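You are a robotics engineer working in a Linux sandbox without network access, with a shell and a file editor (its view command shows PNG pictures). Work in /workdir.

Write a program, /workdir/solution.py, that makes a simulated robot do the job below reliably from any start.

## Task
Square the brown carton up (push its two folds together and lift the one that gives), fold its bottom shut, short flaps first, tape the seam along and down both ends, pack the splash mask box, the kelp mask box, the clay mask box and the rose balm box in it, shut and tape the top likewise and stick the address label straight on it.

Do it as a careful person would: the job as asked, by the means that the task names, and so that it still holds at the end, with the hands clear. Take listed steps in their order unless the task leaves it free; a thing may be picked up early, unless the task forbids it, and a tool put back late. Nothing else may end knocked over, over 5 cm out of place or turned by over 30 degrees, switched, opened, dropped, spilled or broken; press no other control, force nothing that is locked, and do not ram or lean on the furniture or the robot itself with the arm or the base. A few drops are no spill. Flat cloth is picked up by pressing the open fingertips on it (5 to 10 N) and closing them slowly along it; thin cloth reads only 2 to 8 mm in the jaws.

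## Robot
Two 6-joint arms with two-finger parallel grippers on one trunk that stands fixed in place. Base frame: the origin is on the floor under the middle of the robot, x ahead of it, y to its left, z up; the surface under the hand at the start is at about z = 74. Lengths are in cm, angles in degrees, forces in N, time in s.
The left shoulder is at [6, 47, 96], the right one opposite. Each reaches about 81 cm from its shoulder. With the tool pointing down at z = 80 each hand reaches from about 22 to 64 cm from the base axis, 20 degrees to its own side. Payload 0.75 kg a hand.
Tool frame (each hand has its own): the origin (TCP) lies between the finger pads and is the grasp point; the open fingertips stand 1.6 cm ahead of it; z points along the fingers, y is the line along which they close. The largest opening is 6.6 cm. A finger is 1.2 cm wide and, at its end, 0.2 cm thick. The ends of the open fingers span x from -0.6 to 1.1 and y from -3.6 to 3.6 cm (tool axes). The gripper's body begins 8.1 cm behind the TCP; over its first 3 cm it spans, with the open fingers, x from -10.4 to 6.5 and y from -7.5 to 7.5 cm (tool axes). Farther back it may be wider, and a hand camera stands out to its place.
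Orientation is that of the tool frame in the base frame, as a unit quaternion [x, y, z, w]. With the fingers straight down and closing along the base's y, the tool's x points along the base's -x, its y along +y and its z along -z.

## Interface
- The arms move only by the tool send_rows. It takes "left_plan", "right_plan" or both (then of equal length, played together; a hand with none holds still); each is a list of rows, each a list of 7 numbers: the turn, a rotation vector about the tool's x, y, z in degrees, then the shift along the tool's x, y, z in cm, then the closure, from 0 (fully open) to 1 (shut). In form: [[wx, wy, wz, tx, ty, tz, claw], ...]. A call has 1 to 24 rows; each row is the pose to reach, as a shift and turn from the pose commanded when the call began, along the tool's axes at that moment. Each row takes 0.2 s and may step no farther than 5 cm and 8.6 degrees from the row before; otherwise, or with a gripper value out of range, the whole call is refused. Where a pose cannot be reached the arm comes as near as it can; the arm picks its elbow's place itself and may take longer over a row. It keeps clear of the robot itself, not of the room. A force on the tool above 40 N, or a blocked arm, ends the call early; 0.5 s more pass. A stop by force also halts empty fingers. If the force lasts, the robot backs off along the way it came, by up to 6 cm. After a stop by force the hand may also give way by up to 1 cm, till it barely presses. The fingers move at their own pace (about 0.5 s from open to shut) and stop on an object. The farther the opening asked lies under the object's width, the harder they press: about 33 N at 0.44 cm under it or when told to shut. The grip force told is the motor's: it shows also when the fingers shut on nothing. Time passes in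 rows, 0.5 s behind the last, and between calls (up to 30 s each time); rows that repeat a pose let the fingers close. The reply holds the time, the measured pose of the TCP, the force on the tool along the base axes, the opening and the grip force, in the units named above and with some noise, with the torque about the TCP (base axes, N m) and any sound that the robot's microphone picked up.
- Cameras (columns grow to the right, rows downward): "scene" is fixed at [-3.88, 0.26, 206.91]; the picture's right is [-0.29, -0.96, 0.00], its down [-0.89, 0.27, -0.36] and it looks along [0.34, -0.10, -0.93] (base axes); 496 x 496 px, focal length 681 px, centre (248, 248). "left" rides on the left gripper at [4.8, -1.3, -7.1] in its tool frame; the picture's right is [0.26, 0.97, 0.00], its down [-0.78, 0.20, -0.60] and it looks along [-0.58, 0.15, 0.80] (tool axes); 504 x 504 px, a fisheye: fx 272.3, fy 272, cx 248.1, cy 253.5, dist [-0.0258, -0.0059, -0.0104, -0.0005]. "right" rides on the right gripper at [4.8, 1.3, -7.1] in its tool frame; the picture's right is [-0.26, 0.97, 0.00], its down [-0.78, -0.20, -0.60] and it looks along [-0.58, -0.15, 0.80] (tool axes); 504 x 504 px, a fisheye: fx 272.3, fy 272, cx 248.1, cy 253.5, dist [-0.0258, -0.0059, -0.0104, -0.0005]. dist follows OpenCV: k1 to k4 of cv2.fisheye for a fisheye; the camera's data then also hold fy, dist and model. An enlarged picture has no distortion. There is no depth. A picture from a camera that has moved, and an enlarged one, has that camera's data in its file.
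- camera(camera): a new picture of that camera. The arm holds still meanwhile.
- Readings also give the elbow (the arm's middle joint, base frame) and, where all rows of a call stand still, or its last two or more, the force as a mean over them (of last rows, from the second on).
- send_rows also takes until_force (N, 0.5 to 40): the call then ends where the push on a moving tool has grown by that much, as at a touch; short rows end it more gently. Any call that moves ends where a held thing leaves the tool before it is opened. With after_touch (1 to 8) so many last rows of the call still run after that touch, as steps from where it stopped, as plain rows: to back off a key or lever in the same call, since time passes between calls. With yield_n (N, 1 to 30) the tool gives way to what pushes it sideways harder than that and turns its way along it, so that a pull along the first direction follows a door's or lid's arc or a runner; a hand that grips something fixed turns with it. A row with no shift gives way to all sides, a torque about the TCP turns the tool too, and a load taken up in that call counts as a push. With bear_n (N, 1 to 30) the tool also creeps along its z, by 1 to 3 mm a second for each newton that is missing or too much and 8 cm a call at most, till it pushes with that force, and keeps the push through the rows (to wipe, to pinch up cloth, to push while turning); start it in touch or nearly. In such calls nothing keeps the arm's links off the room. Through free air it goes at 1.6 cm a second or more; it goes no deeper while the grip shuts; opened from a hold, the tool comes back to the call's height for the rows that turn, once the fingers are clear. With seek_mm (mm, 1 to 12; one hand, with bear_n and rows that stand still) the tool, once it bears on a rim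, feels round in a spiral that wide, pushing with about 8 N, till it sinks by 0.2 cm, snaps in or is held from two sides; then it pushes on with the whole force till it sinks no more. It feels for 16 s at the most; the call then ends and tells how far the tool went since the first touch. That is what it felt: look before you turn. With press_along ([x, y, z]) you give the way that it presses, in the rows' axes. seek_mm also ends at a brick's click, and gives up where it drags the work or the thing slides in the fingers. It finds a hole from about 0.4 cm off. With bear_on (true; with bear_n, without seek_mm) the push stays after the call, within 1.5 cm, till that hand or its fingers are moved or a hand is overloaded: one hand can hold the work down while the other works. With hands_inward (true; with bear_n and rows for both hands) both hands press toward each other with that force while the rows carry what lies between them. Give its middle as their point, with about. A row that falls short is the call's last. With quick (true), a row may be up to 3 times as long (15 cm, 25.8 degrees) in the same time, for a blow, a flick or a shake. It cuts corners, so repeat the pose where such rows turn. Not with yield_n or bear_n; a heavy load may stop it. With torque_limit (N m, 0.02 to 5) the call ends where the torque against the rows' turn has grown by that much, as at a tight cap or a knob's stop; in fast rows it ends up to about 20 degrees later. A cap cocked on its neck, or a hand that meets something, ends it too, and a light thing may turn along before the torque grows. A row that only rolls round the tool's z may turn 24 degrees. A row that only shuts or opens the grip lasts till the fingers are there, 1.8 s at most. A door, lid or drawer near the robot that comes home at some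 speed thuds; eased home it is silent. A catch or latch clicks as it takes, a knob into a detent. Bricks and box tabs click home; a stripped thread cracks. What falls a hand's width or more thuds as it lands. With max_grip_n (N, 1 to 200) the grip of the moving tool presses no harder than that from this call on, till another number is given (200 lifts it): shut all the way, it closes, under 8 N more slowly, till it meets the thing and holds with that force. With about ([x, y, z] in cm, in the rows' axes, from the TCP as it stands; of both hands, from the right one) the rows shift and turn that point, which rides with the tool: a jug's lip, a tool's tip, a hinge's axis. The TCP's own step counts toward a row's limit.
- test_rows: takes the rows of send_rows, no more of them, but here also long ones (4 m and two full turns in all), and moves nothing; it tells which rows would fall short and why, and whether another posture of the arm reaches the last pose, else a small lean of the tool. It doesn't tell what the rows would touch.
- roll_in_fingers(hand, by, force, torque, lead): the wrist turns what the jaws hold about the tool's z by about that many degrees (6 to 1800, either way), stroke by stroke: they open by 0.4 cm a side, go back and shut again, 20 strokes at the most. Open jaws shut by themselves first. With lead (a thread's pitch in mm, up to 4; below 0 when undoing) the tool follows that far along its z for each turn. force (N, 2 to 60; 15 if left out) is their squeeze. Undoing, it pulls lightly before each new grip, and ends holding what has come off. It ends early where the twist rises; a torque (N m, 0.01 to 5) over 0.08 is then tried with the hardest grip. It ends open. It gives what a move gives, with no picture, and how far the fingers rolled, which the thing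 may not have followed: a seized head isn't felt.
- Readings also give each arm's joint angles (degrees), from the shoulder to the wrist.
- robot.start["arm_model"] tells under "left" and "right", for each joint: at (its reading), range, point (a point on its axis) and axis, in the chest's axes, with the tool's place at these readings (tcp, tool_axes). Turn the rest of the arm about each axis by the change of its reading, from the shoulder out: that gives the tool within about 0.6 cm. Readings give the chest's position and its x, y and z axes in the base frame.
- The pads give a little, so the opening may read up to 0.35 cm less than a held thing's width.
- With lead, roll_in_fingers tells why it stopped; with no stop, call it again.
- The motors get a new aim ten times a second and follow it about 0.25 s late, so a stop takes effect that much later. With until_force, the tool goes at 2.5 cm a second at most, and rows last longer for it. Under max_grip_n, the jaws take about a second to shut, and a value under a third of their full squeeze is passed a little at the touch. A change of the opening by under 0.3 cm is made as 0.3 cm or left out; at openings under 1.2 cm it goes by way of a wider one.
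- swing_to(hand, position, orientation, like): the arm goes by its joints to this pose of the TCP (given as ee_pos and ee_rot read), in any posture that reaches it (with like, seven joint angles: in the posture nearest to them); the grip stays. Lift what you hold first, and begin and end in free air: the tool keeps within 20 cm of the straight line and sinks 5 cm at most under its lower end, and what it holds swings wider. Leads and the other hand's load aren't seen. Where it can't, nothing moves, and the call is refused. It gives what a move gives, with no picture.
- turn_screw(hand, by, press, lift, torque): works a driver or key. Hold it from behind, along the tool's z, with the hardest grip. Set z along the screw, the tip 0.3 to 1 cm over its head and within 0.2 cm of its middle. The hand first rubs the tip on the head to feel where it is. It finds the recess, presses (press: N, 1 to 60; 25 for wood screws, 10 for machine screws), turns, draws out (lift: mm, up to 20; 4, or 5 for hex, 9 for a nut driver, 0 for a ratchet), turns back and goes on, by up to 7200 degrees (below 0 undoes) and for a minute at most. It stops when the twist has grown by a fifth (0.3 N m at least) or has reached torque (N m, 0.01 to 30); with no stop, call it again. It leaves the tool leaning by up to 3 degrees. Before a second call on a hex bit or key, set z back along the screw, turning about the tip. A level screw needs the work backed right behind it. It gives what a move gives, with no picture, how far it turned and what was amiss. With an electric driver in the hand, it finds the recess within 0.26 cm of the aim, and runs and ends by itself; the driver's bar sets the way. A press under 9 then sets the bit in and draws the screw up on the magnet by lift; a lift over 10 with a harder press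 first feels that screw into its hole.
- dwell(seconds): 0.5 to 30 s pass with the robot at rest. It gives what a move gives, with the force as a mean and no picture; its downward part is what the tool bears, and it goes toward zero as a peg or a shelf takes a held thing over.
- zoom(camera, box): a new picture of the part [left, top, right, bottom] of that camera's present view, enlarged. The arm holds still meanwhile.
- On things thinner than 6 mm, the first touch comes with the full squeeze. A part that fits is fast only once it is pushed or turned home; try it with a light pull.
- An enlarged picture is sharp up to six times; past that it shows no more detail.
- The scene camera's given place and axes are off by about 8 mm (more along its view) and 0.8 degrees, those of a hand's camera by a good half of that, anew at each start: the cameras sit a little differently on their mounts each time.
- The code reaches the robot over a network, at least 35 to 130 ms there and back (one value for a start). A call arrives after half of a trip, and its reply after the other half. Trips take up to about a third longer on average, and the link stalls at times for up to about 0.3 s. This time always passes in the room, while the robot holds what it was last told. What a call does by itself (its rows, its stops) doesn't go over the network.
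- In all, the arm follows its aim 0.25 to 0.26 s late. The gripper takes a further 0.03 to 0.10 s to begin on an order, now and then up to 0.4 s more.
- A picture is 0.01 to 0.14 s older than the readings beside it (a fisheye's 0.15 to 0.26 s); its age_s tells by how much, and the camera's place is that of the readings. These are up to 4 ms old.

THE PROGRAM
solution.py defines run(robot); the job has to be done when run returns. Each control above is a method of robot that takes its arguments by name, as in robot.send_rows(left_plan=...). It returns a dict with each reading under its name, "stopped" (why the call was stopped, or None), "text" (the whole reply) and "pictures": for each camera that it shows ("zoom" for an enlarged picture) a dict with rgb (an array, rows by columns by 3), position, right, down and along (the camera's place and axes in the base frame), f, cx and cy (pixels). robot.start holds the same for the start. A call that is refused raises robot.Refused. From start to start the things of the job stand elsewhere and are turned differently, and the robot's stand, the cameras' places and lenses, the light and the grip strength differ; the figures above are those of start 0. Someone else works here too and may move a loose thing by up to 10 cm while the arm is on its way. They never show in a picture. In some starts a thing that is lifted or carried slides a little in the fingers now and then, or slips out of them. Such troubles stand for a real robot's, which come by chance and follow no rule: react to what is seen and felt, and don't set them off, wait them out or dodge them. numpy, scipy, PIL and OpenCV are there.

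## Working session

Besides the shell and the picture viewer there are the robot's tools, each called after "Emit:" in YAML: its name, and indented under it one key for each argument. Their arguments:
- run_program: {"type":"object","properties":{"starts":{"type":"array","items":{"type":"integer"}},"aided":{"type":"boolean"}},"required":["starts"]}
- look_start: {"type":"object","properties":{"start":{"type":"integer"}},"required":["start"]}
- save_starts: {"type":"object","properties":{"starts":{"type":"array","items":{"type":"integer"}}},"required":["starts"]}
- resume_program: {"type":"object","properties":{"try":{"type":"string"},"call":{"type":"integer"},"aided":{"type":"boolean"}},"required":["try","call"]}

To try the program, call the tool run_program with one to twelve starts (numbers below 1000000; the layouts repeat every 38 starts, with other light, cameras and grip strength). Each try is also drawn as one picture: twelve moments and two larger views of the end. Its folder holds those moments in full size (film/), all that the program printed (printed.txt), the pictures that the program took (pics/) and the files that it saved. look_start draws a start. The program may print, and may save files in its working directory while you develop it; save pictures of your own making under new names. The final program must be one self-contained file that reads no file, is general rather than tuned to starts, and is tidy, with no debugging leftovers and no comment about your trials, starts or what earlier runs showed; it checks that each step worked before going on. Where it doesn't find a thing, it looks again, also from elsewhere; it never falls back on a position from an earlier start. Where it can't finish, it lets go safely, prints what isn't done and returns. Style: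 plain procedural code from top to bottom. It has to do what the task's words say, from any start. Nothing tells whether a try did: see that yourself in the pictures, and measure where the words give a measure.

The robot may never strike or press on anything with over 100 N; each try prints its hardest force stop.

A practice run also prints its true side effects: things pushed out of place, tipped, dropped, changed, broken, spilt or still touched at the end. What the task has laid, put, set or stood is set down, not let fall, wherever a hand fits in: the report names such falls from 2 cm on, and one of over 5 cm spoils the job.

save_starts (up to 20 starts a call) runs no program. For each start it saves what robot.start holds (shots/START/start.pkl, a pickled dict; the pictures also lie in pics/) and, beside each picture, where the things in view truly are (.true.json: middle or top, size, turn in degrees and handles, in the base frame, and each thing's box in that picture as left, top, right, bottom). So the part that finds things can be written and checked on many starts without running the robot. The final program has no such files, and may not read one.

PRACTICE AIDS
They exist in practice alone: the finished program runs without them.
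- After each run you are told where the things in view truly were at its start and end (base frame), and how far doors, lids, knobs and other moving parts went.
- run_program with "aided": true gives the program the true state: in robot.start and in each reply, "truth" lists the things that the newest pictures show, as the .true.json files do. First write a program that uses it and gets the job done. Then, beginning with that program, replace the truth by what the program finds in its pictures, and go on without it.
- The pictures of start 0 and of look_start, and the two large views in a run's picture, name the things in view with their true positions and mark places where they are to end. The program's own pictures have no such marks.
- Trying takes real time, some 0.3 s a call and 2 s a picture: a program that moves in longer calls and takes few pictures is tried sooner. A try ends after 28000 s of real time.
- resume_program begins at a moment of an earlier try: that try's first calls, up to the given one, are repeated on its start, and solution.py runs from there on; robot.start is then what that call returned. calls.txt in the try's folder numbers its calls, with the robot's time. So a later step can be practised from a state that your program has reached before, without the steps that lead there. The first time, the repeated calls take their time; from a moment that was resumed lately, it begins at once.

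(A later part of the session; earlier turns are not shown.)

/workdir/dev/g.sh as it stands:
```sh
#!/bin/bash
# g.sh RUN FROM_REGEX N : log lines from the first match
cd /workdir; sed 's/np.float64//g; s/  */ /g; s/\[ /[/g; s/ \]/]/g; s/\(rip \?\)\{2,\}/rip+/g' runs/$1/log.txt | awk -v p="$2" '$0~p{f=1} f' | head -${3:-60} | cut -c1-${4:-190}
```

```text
truly, at the start (base frame, cm): splash mask box middle [42.1, 2.4, 76.3], turned 2.0 degrees; brown carton inside top [39.9, -14.4, 81.8], turned -83.0 degrees; kelp mask box middle [61.0, 7.6, 75.8], turned 177.0 degrees; clay mask box middle [43.2, 18.0, 76.3], turned -38.0 degrees; rose balm box middle [33.5, 17.2, 75.6], turned 9.0 degrees; address label middle [63.5, 18.6, 81.5], turned -88.0 degrees; brown carton left bottom flap middle [35.4, -11.4, 74.8], turned to 0.0 degrees (shut 90.0, open 0.0); brown carton front bottom flap middle [35.5, -15.0, 74.2], turned to 0.0 degrees (shut 90.0, open 0.0); brown carton left wall middle [44.4, -10.4, 74.8], turned to 2.0 degrees (shut 90.0, open 0.0); brown carton back bottom flap middle [37.2, -29.8, 75.1], turned to 0.0 degrees (shut 90.0, open 0.0); brown carton back wall middle [46.5, -28.8, 75.1], turned to 178.0 degrees (shut 90.0, open 0.0); brown carton left top flap middle [53.3, -9.3, 74.8], turned to 0.0 degrees (shut 90.0, open 0.0); brown carton front top flap middle [54.1, -12.8, 74.2], turned to 0.0 degrees (shut 90.0, open 0.0); brown carton back top flap middle [55.8, -27.7, 75.1], turned to 0.0 degrees (shut 90.0, open 0.0); red tape gun middle [52.3, -49.4, 76.9], turned 2.0 degrees
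truly, at the end (base frame, cm): brown carton middle [33.7, -15.3, 79.7], turned 147.0 degrees; address label middle [39.5, -5.4, 85.5], turned -123.0 degrees; kelp oil vial middle [34.7, 49.2, 76.8], turned -90.0 degrees; pink massage stone middle [48.2, 46.8, 78.5], turned -90.0 degrees; white clay brush middle [54.5, 46.7, 81.0], turned -90.0 degrees; small pink bowl middle [38.2, 41.7, 75.8], turned -90.0 degrees; red tape gun middle [52.1, -50.0, 76.9], turned 1.0 degrees; bamboo tray middle [47.7, 65.2, 75.5], turned -90.0 degrees; jade face roller middle [60.1, 46.8, 80.8], turned -90.0 degrees; drying stand middle [53.7, 46.7, 75.5], turned -90.0 degrees
truly, parts that move: brown carton left bottom flap turns from 90 (shut) to 0 (open) degrees: 0 at the start, -0.7 to 151.8 on the way, 89.7 at the end; brown carton front bottom flap turns from 90 (shut) to 0 (open) degrees: 0 at the start, -35.6 to 90.6 on the way, 90.1 at the end; brown carton left wall turns from 90 (shut) to 0 (open) degrees: 2 at the start, 2 to 135 on the way, 89.9 at the end; brown carton back bottom flap turns from 90 (shut) to 0 (open) degrees: 0 at the start, -48.9 to 90.6 on the way, 90 at the end; brown carton back wall turns from 90 (shut) to 0 (open) degrees: 178 at the start, 45 to 178 on the way, 90.1 at the end; brown carton left top flap turns from 90 (shut) to 0 (open) degrees: 0 at the start, 0 to 135.3 on the way, 90 at the end; brown carton front top flap turns from 90 (shut) to 0 (open) degrees: 0 at the start, -71 to 90.3 on the way, 89.4 at the end; brown carton back top flap turns from 90 (shut) to 0 (open) degrees: 0 at the start, -71.8 to 90.3 on the way, 90.3 at the end
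SAVED s0 198.1
SAVED s1 204.3
SAVED s2 576.8
SAVED s3 811.2
SAVED s4 1005.4
SAVED s5 1124.9
Trouble: the clay mask box slipped out of the fingers.
Trouble: the clay mask box slipped out of the fingers.
SAVED s6 1571.0
SAVED s7 1881.3
SAVED s8 2109.5
SAVED s9 2194.7
The carton is packed, taped and labelled.

start 140: the program ran to its end; ended at 2116 s after 1380 calls; force stops 0; side effects: none; picture: runs/130_start140/film.png
truly, at the start (base frame, cm): brown carton middle [39.5, -14.1, 74.2], turned -88.0 degrees; splash mask box middle [39.4, 5.3, 76.3], turned -27.0 degrees; brown carton inside top [34.5, -14.3, 81.8], turned -88.0 degrees; kelp mask box middle [58.7, 3.8, 75.8], turned -127.0 degrees; clay mask box middle [31.0, 17.6, 76.3], turned -63.0 degrees; rose balm box middle [40.8, 20.6, 75.6], turned 76.0 degrees; address label middle [55.1, 19.1, 81.5], turned -93.0 degrees; brown carton left bottom flap middle [30.3, -10.9, 74.8], turned to 0.0 degrees (shut 90.0, open 0.0); brown carton front bottom flap middle [30.1, -14.4, 74.2], turned to 0.0 degrees (shut 90.0, open 0.0); brown carton left wall middle [39.3, -10.6, 74.8], turned to 2.0 degrees (shut 90.0, open 0.0); brown carton back bottom flap middle [30.7, -29.4, 75.1], turned to 0.0 degrees (shut 90.0, open 0.0); label feeder middle [57.7, 18.9, 77.7], turned -93.0 degrees; brown carton back wall middle [40.1, -29.0, 75.1], turned to 178.0 degrees (shut 90.0, open 0.0); brown carton left top flap middle [48.3, -10.2, 74.8], turned to 0.0 degrees (shut 90.0, open 0.0); brown carton front top flap middle [48.8, -13.7, 74.2], turned to 0.0 degrees (shut 90.0, open 0.0); small pink bowl middle [33.2, 41.7, 75.8], turned -90.0 degrees
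truly, at the end (base frame, cm): brown carton middle [33.6, -14.8, 79.7], turned 146.0 degrees; address label middle [39.6, -5.5, 85.5], turned -124.0 degrees; white clay brush middle [49.5, 46.7, 81.0], turned -90.0 degrees; kelp oil vial middle [29.7, 49.2, 76.8], turned -90.0 degrees; pink massage stone middle [43.2, 46.8, 78.5], turned -90.0 degrees; red tape gun middle [45.2, -54.2, 76.9], turned 33.0 degrees; jade face roller middle [55.1, 46.8, 80.8], turned -90.0 degrees; small pink bowl middle [33.2, 41.7, 75.8], turned -90.0 degrees; bamboo tray middle [42.7, 65.2, 75.5], turned -90.0 degrees; drying stand middle [48.7, 46.7, 75.5], turned -90.0 degrees
truly, parts that move: brown carton left bottom flap turns from 90 (shut) to 0 (open) degrees: 0 at the start, -1.5 to 143.4 on the way, 89.7 at the end; brown carton front bottom flap turns from 90 (shut) to 0 (open) degrees: 0 at the start, -36.2 to 90.6 on the way, 90 at the end; brown carton left wall turns from 90 (shut) to 0 (open) degrees: 2 at the start, 2 to 135 on the way, 89.8 at the end; brown carton back bottom flap turns from 90 (shut) to 0 (open) degrees: 0 at the start, -43.4 to 90.6 on the way, 90 at the end; brown carton back wall turns from 90 (shut) to 0 (open) degrees: 178 at the start, 45 to 178 on the way, 90.2 at the end; brown carton left top flap turns from 90 (shut) to 0 (open) degrees: 0 at the start, 0 to 135.3 on the way, 90 at the end; brown carton front top flap turns from 90 (shut) to 0 (open) degrees: 0 at the start, -70.2 to 90.3 on the way, 90.1 at the end; brown carton back top flap turns from 90 (shut) to 0 (open) degrees: 0 at the start, -72.5 to 90.3 on the way, 90.3 at the end
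SAVED s0 201.8
SAVED s1 208.3
SAVED s2 524.5
SAVED s3 759.3
SAVED s4 981.6
SAVED s5 1101.1
SAVED s6 1402.6
SAVED s7 1587.4
Trouble: the tape gun caught on something.
SAVED s8 2014.7
SAVED s9 2108.3
The carton is packed, taped and labelled.

start 141: the program ran to its end; ended at 2106 s after 1433 calls; force stops 0; side effects: none; picture: runs/130_start141/film.png
truly, at the start (base frame, cm): splash mask box middle [39.2, 10.4, 76.3], turned -11.0 degrees; brown carton inside top [42.6, -5.7, 81.8], turned -107.0 degrees; kelp mask box middle [63.8, 8.7, 75.8], turned -75.0 degrees; clay mask box middle [46.5, 29.5, 76.3], turned -1.0 degrees; rose balm box middle [52.9, 15.7, 75.6], turned -172.0 degrees; address label middle [63.0, 23.0, 81.5], turned -93.0 degrees; brown carton back bottom flap middle [33.9, -18.7, 75.1], turned to 0.0 degrees (shut 90.0, open 0.0); brown carton front bottom flap middle [38.4, -4.3, 74.2], turned to 0.0 degrees (shut 90.0, open 0.0); brown carton back wall middle [42.9, -21.5, 75.1], turned to 178.0 degrees (shut 90.0, open 0.0); brown carton left bottom flap middle [39.8, -1.1, 74.8], turned to 0.0 degrees (shut 90.0, open 0.0); brown carton left wall middle [48.4, -3.8, 74.8], turned to 2.0 degrees (shut 90.0, open 0.0); brown carton back top flap middle [51.8, -24.2, 75.1], turned to 0.0 degrees (shut 90.0, open 0.0); brown carton front top flap middle [56.3, -9.9, 74.2], turned to 0.0 degrees (shut 90.0, open 0.0); brown carton left top flap middle [57.0, -6.5, 74.8], turned to 0.0 degrees (shut 90.0, open 0.0); small pink bowl middle [38.2, 46.7, 75.8], turned -90.0 degrees
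truly, at the end (base frame, cm): brown carton middle [34.1, -15.0, 79.7], turned 147.0 degrees; brown carton inside top [38.3, -8.6, 74.8], turned 147.0 degrees; address label middle [40.0, -5.6, 85.5], turned -124.0 degrees; small pink bowl middle [38.2, 46.7, 75.8], turned -90.0 degrees; drying stand middle [53.7, 51.7, 75.5], turned -90.0 degrees
truly, parts that move: brown carton back bottom flap turns from 90 (shut) to 0 (open) degrees: 0 at the start, -46.9 to 90.5 on the way, 90 at the end; brown carton front bottom flap turns from 90 (shut) to 0 (open) degrees: 0 at the start, -35.6 to 90.5 on the way, 90.1 at the end; brown carton back wall turns from 90 (shut) to 0 (open) degrees: 178 at the start, 45 to 178 on the way, 90.2 at the end; brown carton left bottom flap turns from 90 (shut) to 0 (open) degrees: 0 at the start, 0 to 148.3 on the way, 89.7 at the end; brown carton left wall turns from 90 (shut) to 0 (open) degrees: 2 at the start, 2 to 135 on the way, 89.8 at the end; brown carton back top flap turns from 90 (shut) to 0 (open) degrees: 0 at the start, -73.2 to 90.3 on the way, 90.3 at the end; brown carton front top flap turns from 90 (shut) to 0 (open) degrees: 0 at the start, -71.8 to 90.3 on the way, 90.1 at the end; brown carton left top flap turns from 90 (shut) to 0 (open) degrees: 0 at the start, 0 to 135.3 on the way, 90 at the end
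SAVED s0 196.8
SAVED s1 201.8
SAVED s2 568.7
SAVED s3 800.1
SAVED s4 982.6
SAVED s5 1101.7
SAVED s6 1391.4
SAVED s7 1574.7
Trouble: the tape broke on its way.
SAVED s8 2005.6
SAVED s9 2098.5
The carton is packed, taped and labelled.

start 143: the program ran to its end; ended at 2143 s after 1394 calls; force stops 0; side effects: none; picture: runs/130_start143/film.png
truly, at the start (base frame, cm): splash mask box middle [37.1, -10.2, 76.3], turned -17.0 degrees; brown carton inside top [33.8, -31.7, 81.8], turned -69.0 degrees; kelp mask box middle [68.8, -21.6, 75.8], turned 58.0 degrees; clay mask box middle [38.2, 0.5, 76.3], turned 113.0 degrees; rose balm box middle [50.6, 5.5, 75.6], turned 125.0 degrees; address label middle [61.1, 3.8, 81.5], turned -103.0 degrees; brown carton back wall middle [43.9, -43.8, 75.1], turned to 178.0 degrees (shut 90.0, open 0.0); bamboo tray middle [47.7, 50.2, 75.5], turned -90.0 degrees; brown carton back bottom flap middle [35.2, -47.2, 75.1], turned to 0.0 degrees (shut 90.0, open 0.0); brown carton back top flap middle [52.7, -40.4, 75.1], turned to 0.0 degrees (shut 90.0, open 0.0); brown carton front bottom flap middle [29.7, -33.3, 74.2], turned to 0.0 degrees (shut 90.0, open 0.0); brown carton left wall middle [37.2, -26.6, 74.8], turned to 2.0 degrees (shut 90.0, open 0.0); brown carton left bottom flap middle [28.8, -29.9, 74.8], turned to 0.0 degrees (shut 90.0, open 0.0); brown carton front top flap middle [47.2, -26.4, 74.2], turned to 0.0 degrees (shut 90.0, open 0.0); brown carton left top flap middle [45.5, -23.3, 74.8], turned to 0.0 degrees (shut 90.0, open 0.0); kelp oil vial middle [34.7, 34.2, 76.8], turned -90.0 degrees
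truly, at the end (base frame, cm): brown carton middle [34.8, -22.2, 79.7], turned 151.0 degrees; brown carton inside top [38.5, -15.4, 74.8], turned 151.0 degrees; address label middle [40.2, -12.5, 85.5], turned -119.0 degrees; bamboo tray middle [47.7, 50.2, 75.5], turned -90.0 degrees; kelp oil vial middle [34.7, 34.2, 76.8], turned -90.0 degrees; red tape gun middle [54.6, -69.6, 76.9], turned 11.0 degrees; pink massage stone middle [48.2, 31.8, 78.5], turned -90.0 degrees; white clay brush middle [54.5, 31.7, 81.0], turned -90.0 degrees; brown carton front top flap middle [36.6, -18.8, 85.3], turned to 90.1 degrees (shut 90.0, open 0.0); small pink bowl middle [38.2, 26.7, 75.8], turned -90.0 degrees
truly, parts that move: brown carton back wall turns from 90 (shut) to 0 (open) degrees: 178 at the start, 45 to 178 on the way, 90.1 at the end; brown carton back bottom flap turns from 90 (shut) to 0 (open) degrees: 0 at the start, -47 to 90.6 on the way, 90 at the end; brown carton back top flap turns from 90 (shut) to 0 (open) degrees: 0 at the start, -73.3 to 90.3 on the way, 90.3 at the end; brown carton front bottom flap turns from 90 (shut) to 0 (open) degrees: 0 at the start, -39.1 to 90.6 on the way, 90 at the end; brown carton left wall turns from 90 (shut) to 0 (open) degrees: 2 at the start, 2 to 135 on the way, 89.9 at the end; brown carton left bottom flap turns from 90 (shut) to 0 (open) degrees: 0 at the start, -0.8 to 149.3 on the way, 89.7 at the end; brown carton front top flap turns from 90 (shut) to 0 (open) degrees: 0 at the start, -70.4 to 90.3 on the way, 90.1 at the end; brown carton left top flap turns from 90 (shut) to 0 (open) degrees: 0 at the start, 0 to 135.3 on the way, 90 at the end
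SAVED s0 197.6
SAVED s1 204.5
SAVED s2 520.4
SAVED s3 754.4
SAVED s4 940.0
SAVED s5 1060.4
SAVED s6 1380.7
SAVED s7 1564.3
Trouble: the tape broke on its way.
SAVED s8 1987.0
SAVED s9 2135.4
The carton is packed, taped and labelled.

start 144: the program ran to its end; ended at 1941 s after 1308 calls; force stops 1, the hardest at 40 N; side effects: none; picture: runs/130_start144/film.png
truly, at the start (base frame, cm): brown carton middle [34.8, -17.3, 74.2], turned -91.0 degrees; splash mask box middle [34.3, 2.7, 76.3], turned 146.0 degrees; brown carton inside top [29.9, -17.3, 81.8], turned -91.0 degrees; kelp mask box middle [61.4, -6.2, 75.8], turned 21.0 degrees; clay mask box middle [48.8, 0.6, 76.3], turned -8.0 degrees; rose balm box middle [38.4, 15.8, 75.6], turned 167.0 degrees; address label middle [55.7, 13.4, 81.5], turned -102.0 degrees; brown carton back wall middle [34.6, -32.3, 75.1], turned to 178.0 degrees (shut 90.0, open 0.0); brown carton back top flap middle [44.0, -32.4, 75.1], turned to 0.0 degrees (shut 90.0, open 0.0); brown carton left wall middle [34.9, -13.8, 74.8], turned to 2.0 degrees (shut 90.0, open 0.0); brown carton back bottom flap middle [25.2, -32.2, 75.1], turned to 0.0 degrees (shut 90.0, open 0.0); brown carton front top flap middle [44.2, -17.5, 74.2], turned to 0.0 degrees (shut 90.0, open 0.0); brown carton left top flap middle [43.9, -13.9, 74.8], turned to 0.0 degrees (shut 90.0, open 0.0); brown carton front bottom flap middle [25.4, -17.2, 74.2], turned to 0.0 degrees (shut 90.0, open 0.0); brown carton left bottom flap middle [25.9, -13.7, 74.8], turned to 0.0 degrees (shut 90.0, open 0.0); small pink bowl middle [33.2, 36.7, 75.8], turned -90.0 degrees
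truly, at the end (base frame, cm): brown carton middle [34.3, -15.8, 79.7], turned 145.0 degrees; address label middle [40.5, -6.2, 85.5], turned -124.0 degrees; white clay brush middle [49.5, 41.7, 81.0], turned -90.0 degrees; pink massage stone middle [43.2, 41.8, 78.5], turned -90.0 degrees; bamboo tray middle [42.7, 60.2, 75.5], turned -90.0 degrees; jade face roller middle [55.1, 41.8, 80.8], turned -90.0 degrees; red tape gun middle [51.0, -63.5, 76.9], turned 15.0 degrees; small pink bowl middle [33.2, 36.7, 75.8], turned -90.0 degrees; drying stand middle [48.7, 41.7, 75.5], turned -90.0 degrees
truly, parts that move: brown carton back wall turns from 90 (shut) to 0 (open) degrees: 178 at the start, 45 to 178 on the way, 90 at the end; brown carton back top flap turns from 90 (shut) to 0 (open) degrees: 0 at the start, -73.8 to 90.5 on the way, 90.2 at the end; brown carton left wall turns from 90 (shut) to 0 (open) degrees: 2 at the start, 2 to 135 on the way, 90 at the end; brown carton back bottom flap turns from 90 (shut) to 0 (open) degrees: 0 at the start, -48.2 to 90.5 on the way, 90 at the end; brown carton front top flap turns from 90 (shut) to 0 (open) degrees: 0 at the start, -70.9 to 90.5 on the way, 90 at the end; brown carton left top flap turns from 90 (shut) to 0 (open) degrees: 0 at the start, 0 to 135.3 on the way, 89.9 at the end; brown carton front bottom flap turns from 90 (shut) to 0 (open) degrees: 0 at the start, -37.4 to 90.4 on the way, 90 at the end; brown carton left bottom flap turns from 90 (shut) to 0 (open) degrees: 0 at the start, -1.1 to 150.7 on the way, 89.7 at the end
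SAVED s0 194.1
SAVED s1 200.4
SAVED s2 584.8
SAVED s3 810.2
SAVED s4 985.6
SAVED s5 1103.0
Trouble: the splash mask box slipped out of the fingers.
SAVED s6 1460.6
SAVED s7 1641.2
SAVED s8 1853.9
SAVED s9 1933.7
The carton is packed, taped and labelled.

start 145: the program ran to its end; ended at 2171 s after 1404 calls; force stops 0; side effects: none; picture: runs/130_start145/film.png
truly, at the start (base frame, cm): brown carton middle [41.7, -9.8, 74.2], turned -85.0 degrees; splash mask box middle [36.8, 8.0, 76.3], turned 172.0 degrees; brown carton inside top [36.7, -10.2, 81.8], turned -85.0 degrees; kelp mask box middle [55.1, 10.5, 75.8], turned -154.0 degrees; clay mask box middle [34.4, 17.0, 76.3], turned 6.0 degrees; rose balm box middle [30.6, 27.4, 75.6], turned 119.0 degrees; address label middle [52.3, 26.0, 81.5], turned -81.0 degrees; brown carton left bottom flap middle [32.4, -7.1, 74.8], turned to 0.0 degrees (shut 90.0, open 0.0); brown carton front bottom flap middle [32.3, -10.6, 74.2], turned to 0.0 degrees (shut 90.0, open 0.0); brown carton left wall middle [41.4, -6.3, 74.8], turned to 2.0 degrees (shut 90.0, open 0.0); brown carton back bottom flap middle [33.6, -25.5, 75.1], turned to 0.0 degrees (shut 90.0, open 0.0); brown carton back wall middle [43.0, -24.7, 75.1], turned to 178.0 degrees (shut 90.0, open 0.0); brown carton left top flap middle [50.3, -5.5, 74.8], turned to 0.0 degrees (shut 90.0, open 0.0); brown carton front top flap middle [51.0, -9.0, 74.2], turned to 0.0 degrees (shut 90.0, open 0.0); brown carton back top flap middle [52.3, -23.9, 75.1], turned to 0.0 degrees (shut 90.0, open 0.0); label feeder middle [54.9, 26.4, 77.7], turned -81.0 degrees
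truly, at the end (base frame, cm): brown carton middle [34.6, -16.3, 79.7], turned 147.0 degrees; address label middle [40.1, -7.1, 85.5], turned -124.0 degrees; small pink bowl middle [33.2, 46.7, 75.8], turned -90.0 degrees; red tape gun middle [44.0, -43.8, 76.9], turned 24.0 degrees
truly, parts that move: brown carton left bottom flap turns from 90 (shut) to 0 (open) degrees: 0 at the start, -1.2 to 150.9 on the way, 89.7 at the end; brown carton front bottom flap turns from 90 (shut) to 0 (open) degrees: 0 at the start, -36.9 to 90.8 on the way, 90 at the end; brown carton left wall turns from 90 (shut) to 0 (open) degrees: 2 at the start, 2 to 135 on the way, 89.8 at the end; brown carton back bottom flap turns from 90 (shut) to 0 (open) degrees: 0 at the start, -46 to 90.8 on the way, 90 at the end; brown carton back wall turns from 90 (shut) to 0 (open) degrees: 178 at the start, 45 to 178 on the way, 90.2 at the end; brown carton left top flap turns from 90 (shut) to 0 (open) degrees: 0 at the start, 0 to 135.3 on the way, 90 at the end; brown carton front top flap turns from 90 (shut) to 0 (open) degrees: 0 at the start, -71.3 to 90.3 on the way, 90 at the end; brown carton back top flap turns from 90 (shut) to 0 (open) degrees: 0 at the start, -73.7 to 90.4 on the way, 90.3 at the end
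SAVED s0 203.2
SAVED s1 209.8
SAVED s2 546.5
SAVED s3 781.8
SAVED s4 970.6
SAVED s5 1086.2
SAVED s6 1433.9
SAVED s7 1621.3
Trouble: the tape broke on its way.
SAVED s8 2066.2
SAVED s9 2163.2
The carton is packed, taped and labelled.

start 146: the program ran to its end; ended at 2133 s after 1586 calls; force stops 0; side effects: none; picture: runs/130_start146/film.png
truly, at the start (base frame, cm): brown carton middle [41.7, -12.3, 74.2], turned -76.0 degrees; splash mask box middle [42.2, 14.4, 76.3], turned -87.0 degrees; brown carton inside top [36.9, -13.5, 81.8], turned -76.0 degrees; kelp mask box middle [53.9, 9.1, 75.8], turned 7.0 degrees; clay mask box middle [42.2, 28.1, 76.3], turned 89.0 degrees; rose balm box middle [30.6, 18.2, 75.6], turned -123.0 degrees; address label middle [54.9, 24.1, 81.5], turned -68.0 degrees; label feeder middle [57.3, 25.0, 77.7], turned -68.0 degrees; brown carton left bottom flap middle [32.1, -11.1, 74.8], turned to 0.0 degrees (shut 90.0, open 0.0); brown carton front bottom flap middle [32.6, -14.6, 74.2], turned to 0.0 degrees (shut 90.0, open 0.0); brown carton left wall middle [40.8, -8.9, 74.8], turned to 2.0 degrees (shut 90.0, open 0.0); white clay brush middle [49.5, 51.7, 81.0], turned -90.0 degrees; pink massage stone middle [43.2, 51.8, 78.5], turned -90.0 degrees; brown carton back bottom flap middle [36.2, -29.1, 75.1], turned to 0.0 degrees (shut 90.0, open 0.0); small pink bowl middle [33.2, 46.7, 75.8], turned -90.0 degrees; brown carton back wall middle [45.3, -26.9, 75.1], turned to 178.0 degrees (shut 90.0, open 0.0)
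truly, at the end (base frame, cm): brown carton middle [33.6, -14.4, 79.7], turned 147.0 degrees; address label middle [40.0, -5.1, 85.6], turned -123.0 degrees; white clay brush middle [49.5, 51.7, 81.0], turned -90.0 degrees; pink massage stone middle [43.2, 51.8, 78.5], turned -90.0 degrees; kelp oil vial middle [29.7, 54.2, 76.8], turned -90.0 degrees; small pink bowl middle [33.2, 46.7, 75.8], turned -90.0 degrees; drying stand middle [48.7, 51.7, 75.5], turned -90.0 degrees; bamboo tray middle [42.7, 70.2, 75.5], turned -90.0 degrees; red tape gun middle [53.0, -50.8, 76.9], turned -14.0 degrees
truly, parts that move: brown carton left bottom flap turns from 90 (shut) to 0 (open) degrees: 0 at the start, 0 to 147.9 on the way, 89.7 at the end; brown carton front bottom flap turns from 90 (shut) to 0 (open) degrees: 0 at the start, -36.2 to 90.4 on the way, 90.1 at the end; brown carton left wall turns from 90 (shut) to 0 (open) degrees: 2 at the start, 2 to 135 on the way, 89.8 at the end; brown carton back bottom flap turns from 90 (shut) to 0 (open) degrees: 0 at the start, -45.9 to 90.4 on the way, 90 at the end; brown carton back wall turns from 90 (shut) to 0 (open) degrees: 178 at the start, 45 to 178 on the way, 90.2 at the end; brown carton left top flap turns from 90 (shut) to 0 (open) degrees: 0 at the start, 0 to 135.3 on the way, 90 at the end; brown carton front top flap turns from 90 (shut) to 0 (open) degrees: 0 at the start, -71.2 to 90.6 on the way, 89.8 at the end; brown carton back top flap turns from 90 (shut) to 0 (open) degrees: 0 at the start, -72.7 to 90.6 on the way, 90.3 at the end
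SAVED s0 190.7
SAVED s1 196.5
SAVED s2 396.6
SAVED s3 619.7
SAVED s4 781.6
SAVED s5 895.2
SAVED s6 1168.0
SAVED s7 1469.9
Trouble: the tape broke on its way.
Trouble: the tape broke on its way.
SAVED s8 2046.8
SAVED s9 2125.9
The carton is packed, taped and labelled.

start 117: the program ran to its end; ended at 1327 s after 936 calls; force stops 0; side effects: none; picture: runs/130_start117/film.png
truly, at the start (base frame, cm): brown carton middle [41.1, -11.6, 74.2], turned -101.0 degrees; splash mask box middle [33.8, 8.7, 76.3], turned 11.0 degrees; brown carton inside top [36.3, -10.7, 81.8], turned -101.0 degrees; kelp mask box middle [62.7, 6.4, 75.8], turned 107.0 degrees; clay mask box middle [34.8, 29.1, 76.3], turned -79.0 degrees; rose balm box middle [32.0, 18.6, 75.6], turned 73.0 degrees; address label middle [48.6, 27.0, 81.5], turned -90.0 degrees; label feeder middle [51.2, 27.0, 77.7], turned -90.0 degrees; brown carton left bottom flap middle [33.0, -6.4, 74.8], turned to 0.0 degrees (shut 90.0, open 0.0); brown carton front bottom flap middle [31.9, -9.8, 74.2], turned to 0.0 degrees (shut 90.0, open 0.0); brown carton back bottom flap middle [29.1, -24.5, 75.1], turned to 0.0 degrees (shut 90.0, open 0.0); brown carton left wall middle [41.8, -8.2, 74.8], turned to 2.0 degrees (shut 90.0, open 0.0); brown carton back wall middle [38.3, -26.3, 75.1], turned to 178.0 degrees (shut 90.0, open 0.0); small pink bowl middle [33.2, 46.7, 75.8], turned -90.0 degrees; white clay brush middle [49.5, 51.7, 81.0], turned -90.0 degrees; pink massage stone middle [43.2, 51.8, 78.5], turned -90.0 degrees
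truly, at the end (base frame, cm): brown carton middle [33.1, -9.0, 79.7], turned 151.0 degrees; splash mask box middle [37.4, 0.3, 77.1], turned -29.0 degrees; kelp mask box middle [35.6, -4.9, 76.5], turned 154.0 degrees; clay mask box middle [38.2, -0.7, 81.7], turned -28.0 degrees; rose balm box middle [25.5, -42.2, 75.6], turned -179.0 degrees; address label middle [48.6, 27.0, 81.5], turned -90.0 degrees; white clay brush middle [49.5, 51.7, 81.0], turned -90.0 degrees; pink massage stone middle [43.2, 51.8, 78.5], turned -90.0 degrees; jade face roller middle [55.1, 51.8, 80.8], turned -90.0 degrees; small pink bowl middle [33.2, 46.7, 75.8], turned -90.0 degrees; red tape gun middle [45.0, -49.8, 76.9], turned 9.0 degrees; drying stand middle [48.7, 51.7, 75.5], turned -90.0 degrees
truly, parts that move: brown carton left bottom flap turns from 90 (shut) to 0 (open) degrees: 0 at the start, 0 to 149.6 on the way, 89.7 at the end; brown carton front bottom flap turns from 90 (shut) to 0 (open) degrees: 0 at the start, -38.8 to 90.5 on the way, 90 at the end; brown carton back bottom flap turns from 90 (shut) to 0 (open) degrees: 0 at the start, -46.6 to 90.5 on the way, 90 at the end; brown carton left wall turns from 90 (shut) to 0 (open) degrees: 2 at the start, 2 to 135 on the way, 90.3 at the end; brown carton back wall turns from 90 (shut) to 0 (open) degrees: 178 at the start, 45 to 178 on the way, 89.7 at the end; brown carton left top flap turns from 90 (shut) to 0 (open) degrees: 0 at the start, 0 to 0 on the way, -0 at the end; brown carton front top flap turns from 90 (shut) to 0 (open) degrees: 0 at the start, -71.9 to 5.8 on the way, -41.4 at the end; brown carton back top flap turns from 90 (shut) to 0 (open) degrees: 0 at the start, -72.8 to 1.9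 on the way, -33.3 at the end
SAVED s0 192.3
SAVED s1 199.1
SAVED s2 452.0
SAVED s3 678.0
SAVED s4 864.6
SAVED s5 978.5
Trouble: the rose balm box could not be packed.
Trouble: the rose balm box could not be packed.
Trouble: the rose balm box could not be packed.
Trouble: the rose balm box could not be packed.
Not done: pack the boxes, fold the top shut, tape the top, stick the label on.

start 114: the program ran to its end; ended at 2442 s after 1710 calls; force stops 0; side effects: none; picture: runs/130_start114/film.png
truly, at the start (base frame, cm): brown carton middle [37.4, -19.7, 74.2], turned -78.0 degrees; splash mask box middle [35.0, -3.0, 76.3], turned -2.0 degrees; brown carton inside top [32.5, -20.7, 81.8], turned -78.0 degrees; kelp mask box middle [60.9, -9.9, 75.8], turned 71.0 degrees; clay mask box middle [35.3, 8.9, 76.3], turned 40.0 degrees; rose balm box middle [31.0, 23.2, 75.6], turned 79.0 degrees; address label middle [53.8, 14.7, 81.5], turned -104.0 degrees; brown carton back wall middle [40.4, -34.4, 75.1], turned to 178.0 degrees (shut 90.0, open 0.0); brown carton back top flap middle [49.6, -32.4, 75.1], turned to 0.0 degrees (shut 90.0, open 0.0); brown carton back bottom flap middle [31.3, -36.3, 75.1], turned to 0.0 degrees (shut 90.0, open 0.0); brown carton left wall middle [36.7, -16.2, 74.8], turned to 2.0 degrees (shut 90.0, open 0.0); brown carton front top flap middle [46.6, -17.8, 74.2], turned to 0.0 degrees (shut 90.0, open 0.0); brown carton left top flap middle [45.5, -14.4, 74.8], turned to 0.0 degrees (shut 90.0, open 0.0); brown carton front bottom flap middle [28.2, -21.6, 74.2], turned to 0.0 degrees (shut 90.0, open 0.0); brown carton left bottom flap middle [27.9, -18.1, 74.8], turned to 0.0 degrees (shut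 90.0, open 0.0); red tape gun middle [42.5, -52.3, 76.9], turned 13.0 degrees
truly, at the end (base frame, cm): brown carton middle [34.2, -15.3, 79.7], turned 146.0 degrees; address label middle [40.1, -6.1, 85.5], turned -124.0 degrees; red tape gun middle [43.5, -52.1, 76.9], turned 11.0 degrees; small pink bowl middle [33.2, 36.7, 75.8], turned -90.0 degrees
truly, parts that move: brown carton back wall turns from 90 (shut) to 0 (open) degrees: 178 at the start, 45 to 178 on the way, 90.2 at the end; brown carton back top flap turns from 90 (shut) to 0 (open) degrees: 0 at the start, -73.7 to 90.3 on the way, 90.3 at the end; brown carton back bottom flap turns from 90 (shut) to 0 (open) degrees: 0 at the start, -48.1 to 90.6 on the way, 90 at the end; brown carton left wall turns from 90 (shut) to 0 (open) degrees: 2 at the start, 2 to 135 on the way, 89.8 at the end; brown carton front top flap turns from 90 (shut) to 0 (open) degrees: 0 at the start, -70.8 to 90.3 on the way, 89.5 at the end; brown carton left top flap turns from 90 (shut) to 0 (open) degrees: 0 at the start, 0 to 135.3 on the way, 90 at the end; brown carton front bottom flap turns from 90 (shut) to 0 (open) degrees: 0 at the start, -36 to 90.6 on the way, 90 at the end; brown carton left bottom flap turns from 90 (shut) to 0 (open) degrees: 0 at the start, 0 to 150.4 on the way, 89.7 at the end
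SAVED s0 198.0
SAVED s1 204.2
SAVED s2 486.4
SAVED s3 716.6
Trouble: the tape broke on its way.
SAVED s4 1150.7
SAVED s5 1270.2
SAVED s6 1569.2
SAVED s7 1751.2
Trouble: the tape broke on its way.
Trouble: the tape broke on its way.
SAVED s8 2353.2
SAVED s9 2434.7
The carton is packed, taped and labelled.
```

```bash
cd /workdir; for s in 135 137 138 139 140 141 143 144 145 146 117 114; do echo -n "$s: "; grep -h "^heard" runs/130_start$s/log.txt | cut -c1-40 | tr '\n' '|'; echo; done; dev/g.sh 130_start141 "== 8" 60 150
```

```text
135: heard 4 4 ripsnap, ripripripripripriprip|heard 4 4 ripsnap, ripripripripripriprip|
137: heard 4 4 ripripripripripripripripriprip|
138: heard 4 4 ripripripripripripripripriprip|heard 4 4 ripripripripripripripripriprip|
139: heard 4 3 ripripripripripripripripriprip|heard 4 4 ripripripripripripripripriprip|
140: heard 4 4 ripripripripripripripriprip, r|heard 4 4 ripripripripripripripripriprip|
141: heard 4 4 ripripripripripripripripriprip|heard 4 4 ripripripripripripripripriprip|heard 4 4 ripripripripripripripripriprip|
143: heard 4 3 ripripripripripripripripriprip|heard 4 4 ripripripripripripripripriprip|heard 4 4 ripripripripripripripripriprip|
144: heard 4 4 ripripripripripripripripriprip|heard 3 4 ripripripripripripripripriprip|
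145: heard 4 4 ripripripripripripripripriprip|heard 4 4 ripsnap, ripripripripripriprip|heard 4 3 ripripripripripripripripriprip|
146: heard 4 4 ripripripripripripripripriprip|heard 3 4 ripripripripripripripripriprip|heard 4 4 ripripripripripripripripriprip|heard 4 4 ripripripripripripripripriprip|
117: heard 4 4 ripripripripripripripripriprip|
114: heard 4 4 ripsnap, ripripripripripriprip|heard 4 4 ripripripripripripripripriprip|heard 3 4 ripripripripripripripripriprip|heard 2 3 ripripripripsnap, ripripriprip|heard 4 3 ripripripripripripripripriprip|
== 8 tape the top 1574.7 cpu 105
slide [40. -10.5 -34.] room 1.8 [6.15 14.7 0.]
0 span -0.1 [-0.82 -0.47 0.03] [-0.38 0.12 0.22]
 1599.6 C[34.0, -8.6, 79.7]y157t90 ftf=53 kbf=90 ktf=53 kw=90 lbf=90 ltf=87 lw=90 rtf=87 rw=90
3 span -0.1 [-0.65 -0.66 0.19] [-0.15 -0.09 -0.01]
 1604.0 C[35.5, -16.2, 79.7]y147t90 ftf=53 kbf=90 ktf=53 kw=90 lbf=90 ltf=87 lw=90 rtf=87 rw=90
see 1623.2 [39.94 -9.98 -33.47] corner 90.0 [53. 92. 53. 91.] 0.63
 true 1623.2 C[35.4, -16.3, 79.7]y146t90 ftf=53 kbf=90 ktf=53 kw=90 lbf=90 ltf=87 lw=90 rtf=87 rw=90
confirm 1638.8 gun True [64.21 -49.61 16.72] d [-0.02 0.02 0.04] 0.75
gripped t1647.7 r tip[58.13 -54.54 74.89] lag[-0.4 0.16 -0.17] r[-0.4 -0.6 -0.1] push[0. 0. 0.] F[-1.6 -0.4 1.3] w2.22 q[-14. 38. 101. 48. 20. 107.] 
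drooped 13 t1649.7 r tip[57.52 -54.27 79.44] lag[0.21 -0.19 0.3] r[-0. 0.3 0.3] push[0. 0. 2.] F[0.4 -0.2 -5.1] w2.18 q[-14. 31. 102. 37. 25. 118.] 
32.8 t1652.3 r tip[57.95 -54.28 90.98] lag[-0.2 -0.16 -0.36] r[-0.1 -0.3 0.2] push[0. 0. 4.] F[0. 0.1 -5.3] w2.18 q[-14. 19. 96. 24. 40. 134.] 
holding t1674.0 l tip[34.7 -6.61 85.62] lag[-0.18 0.21 0.13] r[-0.5 0.2 0.2] push[0. 0. -16.] F[2.5 -4.5 13.7] w6.55 q[68. 39. 73. -24. 44. 48.] 
 1674.0 C[35.4, -16.3, 79.7]y146t90 ftf=90 ktf=90 kw=90 lbf=90 ltf=90 lw=90 rtf=90 rw=90
 gun fit [-0.81 6.3 -2.05 0.21 -0.03 0.46] 0.68
16.4 0.7 -5 r0 [16.3 -0.6 0.2] L-3 ax [2. 1.] mine [16.4 -0.4 -0.2] F [2. 4. -4.] w 2.18 
12.4 0.7 -5 r1 [12.2 0. 0.7] L-3 ax [-2. 0.] mine [12.1 -0. 0.3] F [6. 1. -5.] w 2.18 rip
12.1 4.3 -5 r0 [12.2 0.2 4.3] L-3 ax [-2. 0.] mine [11.8 0.1 4.] F [5. 0. -6.] w 2.18 rip
13.4 4.3 -5 r0 [14. -0.1 4.5] L-2 ax [-1. 0.] mine [13.7 -0.1 4.2] F [-1. -3. -5.] w 2.18 rip
 gun fit [0.04 -0.11 1.66 0.09 -0.04 -0.01] 0.70
12.4 0.7 -5 r0 [12.2 0.1 0.9] L-3 ax [-1. 0.] mine [11.9 0.1 0.5] F [7. 3. -4.] w 2.22 rip
11.9 4.3 -5 r2 [12.1 -0.3 4.3] L-2 ax [1. 1.] mine [11.5 -0.1 4.1] F [6. 0. -6.] w 2.26 iprip+
10.0 8.8 -5 r0 [9.6 -0.3 8.9] L-4 ax [1. 0.] mine [10.1 -0.1 8.4] F [3. 4. -3.] w 2.18 iprip+
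9.0 6.8 -5 r1 [8.7 -0.3 7.1] L-4 ax [-1. 1.] mine [9.2 -0.1 6.6] F [2. 3. 3.] w 2.18 iprip+
9.0 6.8 -5 r0 [8.3 -0.4 7.1] L-4 ax [-1. 1.] mine [9. -0.1 6.6] F [0. 2. 2.] w 2.18 iprip+
-2.0 6.8 -5 r4 [-2.9 -0.3 7.1] L-5 ax [0. 1.] mine [-2.3 0.1 6.6] F [1. 3. 2.] w 2.18 iprip+
-11.3 6.8 44 r4 [-10.9 -0.4 7.1] L49 ax [-1. 1.] mine [-10.5 0.3 6.7] F [2. -2. 2.] w 2.18 iprip+
-13.0 7.0 54 r0 [-12.9 -0.8 6.2] L57 ax [-2. 1.] mine [-12.2 -0.3 6.3] F [3. -3. -4.] w 2.18 iprip+
-13.5 4.1 74 r0 [-13.2 -0.5 3.3] L78 ax [-2. -0.] mine [-12.5 0.1 3.4] F [3. -3. -3.] w 2.18 iprip+
-12.4 4.1 74 r1 [-12.9 -0.5 3.] L77 ax [-1. 0.] mine [-11.9 0.3 3.7] F [-10. 3. -5.] w 2.18 iprip+
 ! 1743.3 {'heard': 'snap, rip'}
-11.9 1.4 68 r2 [-12.9 -0.9 0.] L69 ax [-1. 1.] mine [-11.7 -0.2 0.9] F [-10. 2. -4.] w 2.22 nap, rip
 ! 1748.7 {'heard': 'snap'}
-19.4 12.0 24 r0 [-20.8 -0.8 10.6] L23 ax [1. 2.] mine [-18.5 -0.3 10.8] F [-0. -1. -6.] w 2.26 ripsnap
heard 4 4 rip+snap, ripsnap
TROUBLE the tape broke on its way 1759.9
 t1759.9 l tip[40.78 -3.76 93.55] lag[-0.25 0.11 0.21] r[-0.1 0.7 -0.2] push[0. 0. 0.] F[-1.1 0.3 -1.4] w0.0 q[43. 38. 68. 50. 58. -112.] 
 t1759.9 r tip[20.68 4.71 107.91] lag[-0.42 0.66 1.01] r[-2. -1.7 0.3] push[-0.6 -0.9 4.] F[-0.4 0.2 -5.2] w2.26 q[89. 17. 72. -42. 69. 30.] 
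confirm 1794.8 gun True [64.63 -49.59 16.61] d [0.42 0.15 -0.03] 0.74
see 1811.4 [39.91 -9.89 -33.57] corner 90.2 [45. 22. 102. 90.] 0.42
 true 1811.4 C[35.4, -16.3, 79.7]y146t90 ftf=90 ktf=90 kw=90 ltf=90 lw=90 rtf=90 rw=90
confirm 1840.3 gun True [64.65 -49.6 16.51] d [0.03 -0.01 -0.1] 0.74
gripped t1850.8 r tip[57.97 -54.18 74.52] lag[0.18 -0.16 0.21] r[0. -0.1 0.3] push[0. 0. 0.] F[-0.9 -1. 1.] w2.18 q[-14. 38. 101. 48. 20. 106.] 
drooped 13 t1852.2 r tip[57.81 -54.09 79.26] lag[0.35 -0.42 0.63] r[0.1 0.4 0.5] push[0. 0. 2.] F[-0.1 -0.6 -4.1] w2.18 q[-14. 32. 102. 37. 25. 118.] 
32.7 t1854.9 r tip[58.01 -54.12 90.61] lag[0.16 -0.28 -0.03] r[0. -0.4 0.2] push[0. 0. 4.] F[0.3 -0.4 -6.3] w2.18 q[-14. 20. 96. 24. 40. 134.] 
holding t1877.6 l tip[34.56 -6.1 85.63] lag[-0.07 -0.19 0.12] r[-0.3 0. 0.4] push[0. 0. -16.] F[0.7 -3.1 13.1] w6.59 q[68. 38. 74. -25. 43. 49.] 
 1877.6 C[35.4, -16.3, 79.7]y146t90 ftf=90 ktf=90 kw=90 ltf=90 lw=90 rtf=90 rw=90
 gun fit [-0.41 3.4 1.59 0.41 -0.02 0.28] 0.67
16.4 0.7 -5 r0 [15.5 -0.6 0.3] L-6 ax [0. 1.] mine [16. -0.6 -0.6] F [4. 3. -4.] w 2.18 
12.4 0.7 -5 r1 [12.2 -0. 1.] L-5 ax [-1. 0.] mine [12.3 0.1 0.3] F [7. 3. -5.] w 2.18 rip
12.3 4.3 -5 r2 [12.4 -0. 4.9] L-4 ax [-0. -0.] mine [12. -0. 4.2] F [5. 0. -7.] w 2.22 iprip+
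10.0 8.8 -5 r1 [9.7 -0.6 8.9] L-5 ax [2. 0.] mine [9.9 -0.4 8.3] F [3. 3. -3.] w 2.18 iprip+
9.0 6.8 -5 r1 [8.4 -0.5 7.2] L-5 ax [-0. 1.] mine [8.8 -0.4 6.4] F [2. 3. 1.] w 2.18 iprip+
9.0 6.8 -5 r0 [8.3 -0.4 7.1] L-5 ax [-1. 1.] mine [8.6 -0.2 6.3] F [1. 3. 2.] w 2.18 iprip+
-2.0 6.8 -5 r4 [-3.1 -0.5 7.1] L-6 ax [0. 1.] mine [-2.6 -0.1 6.4] F [2. 2. 3.] w 2.18 iprip+
 ! 1918.5 {'heard': 'rip, rip'}
-11.3 6.8 44 r4 [-12.8 -1.4 5.8] L44 ax [-1. 2.] mine [-11.8 -0.1 5.5] F [2. -3. -4.] w 2.18 , rip+
-13.0 7.0 54 r0 [-13.7 -0.9 6.5] L55 ax [-2. 1.] mine [-12.5 0.2 6.4] F [2. -3. -4.] w 2.18 , rip+
-13.5 4.1 74 r0 [-13.9 -0.7 3.4] L77 ax [-2. -0.] mine [-12.8 0.3 3.5] F [3. -2. -3.] w 2.18 , rip+
-12.4 4.1 74 r1 [-12.8 -0.9 2.9] L76 ax [-2. 0.] mine [-11.6 0.2 3.6] F [-9. 3. -5.] w 2.18 iprip+
```

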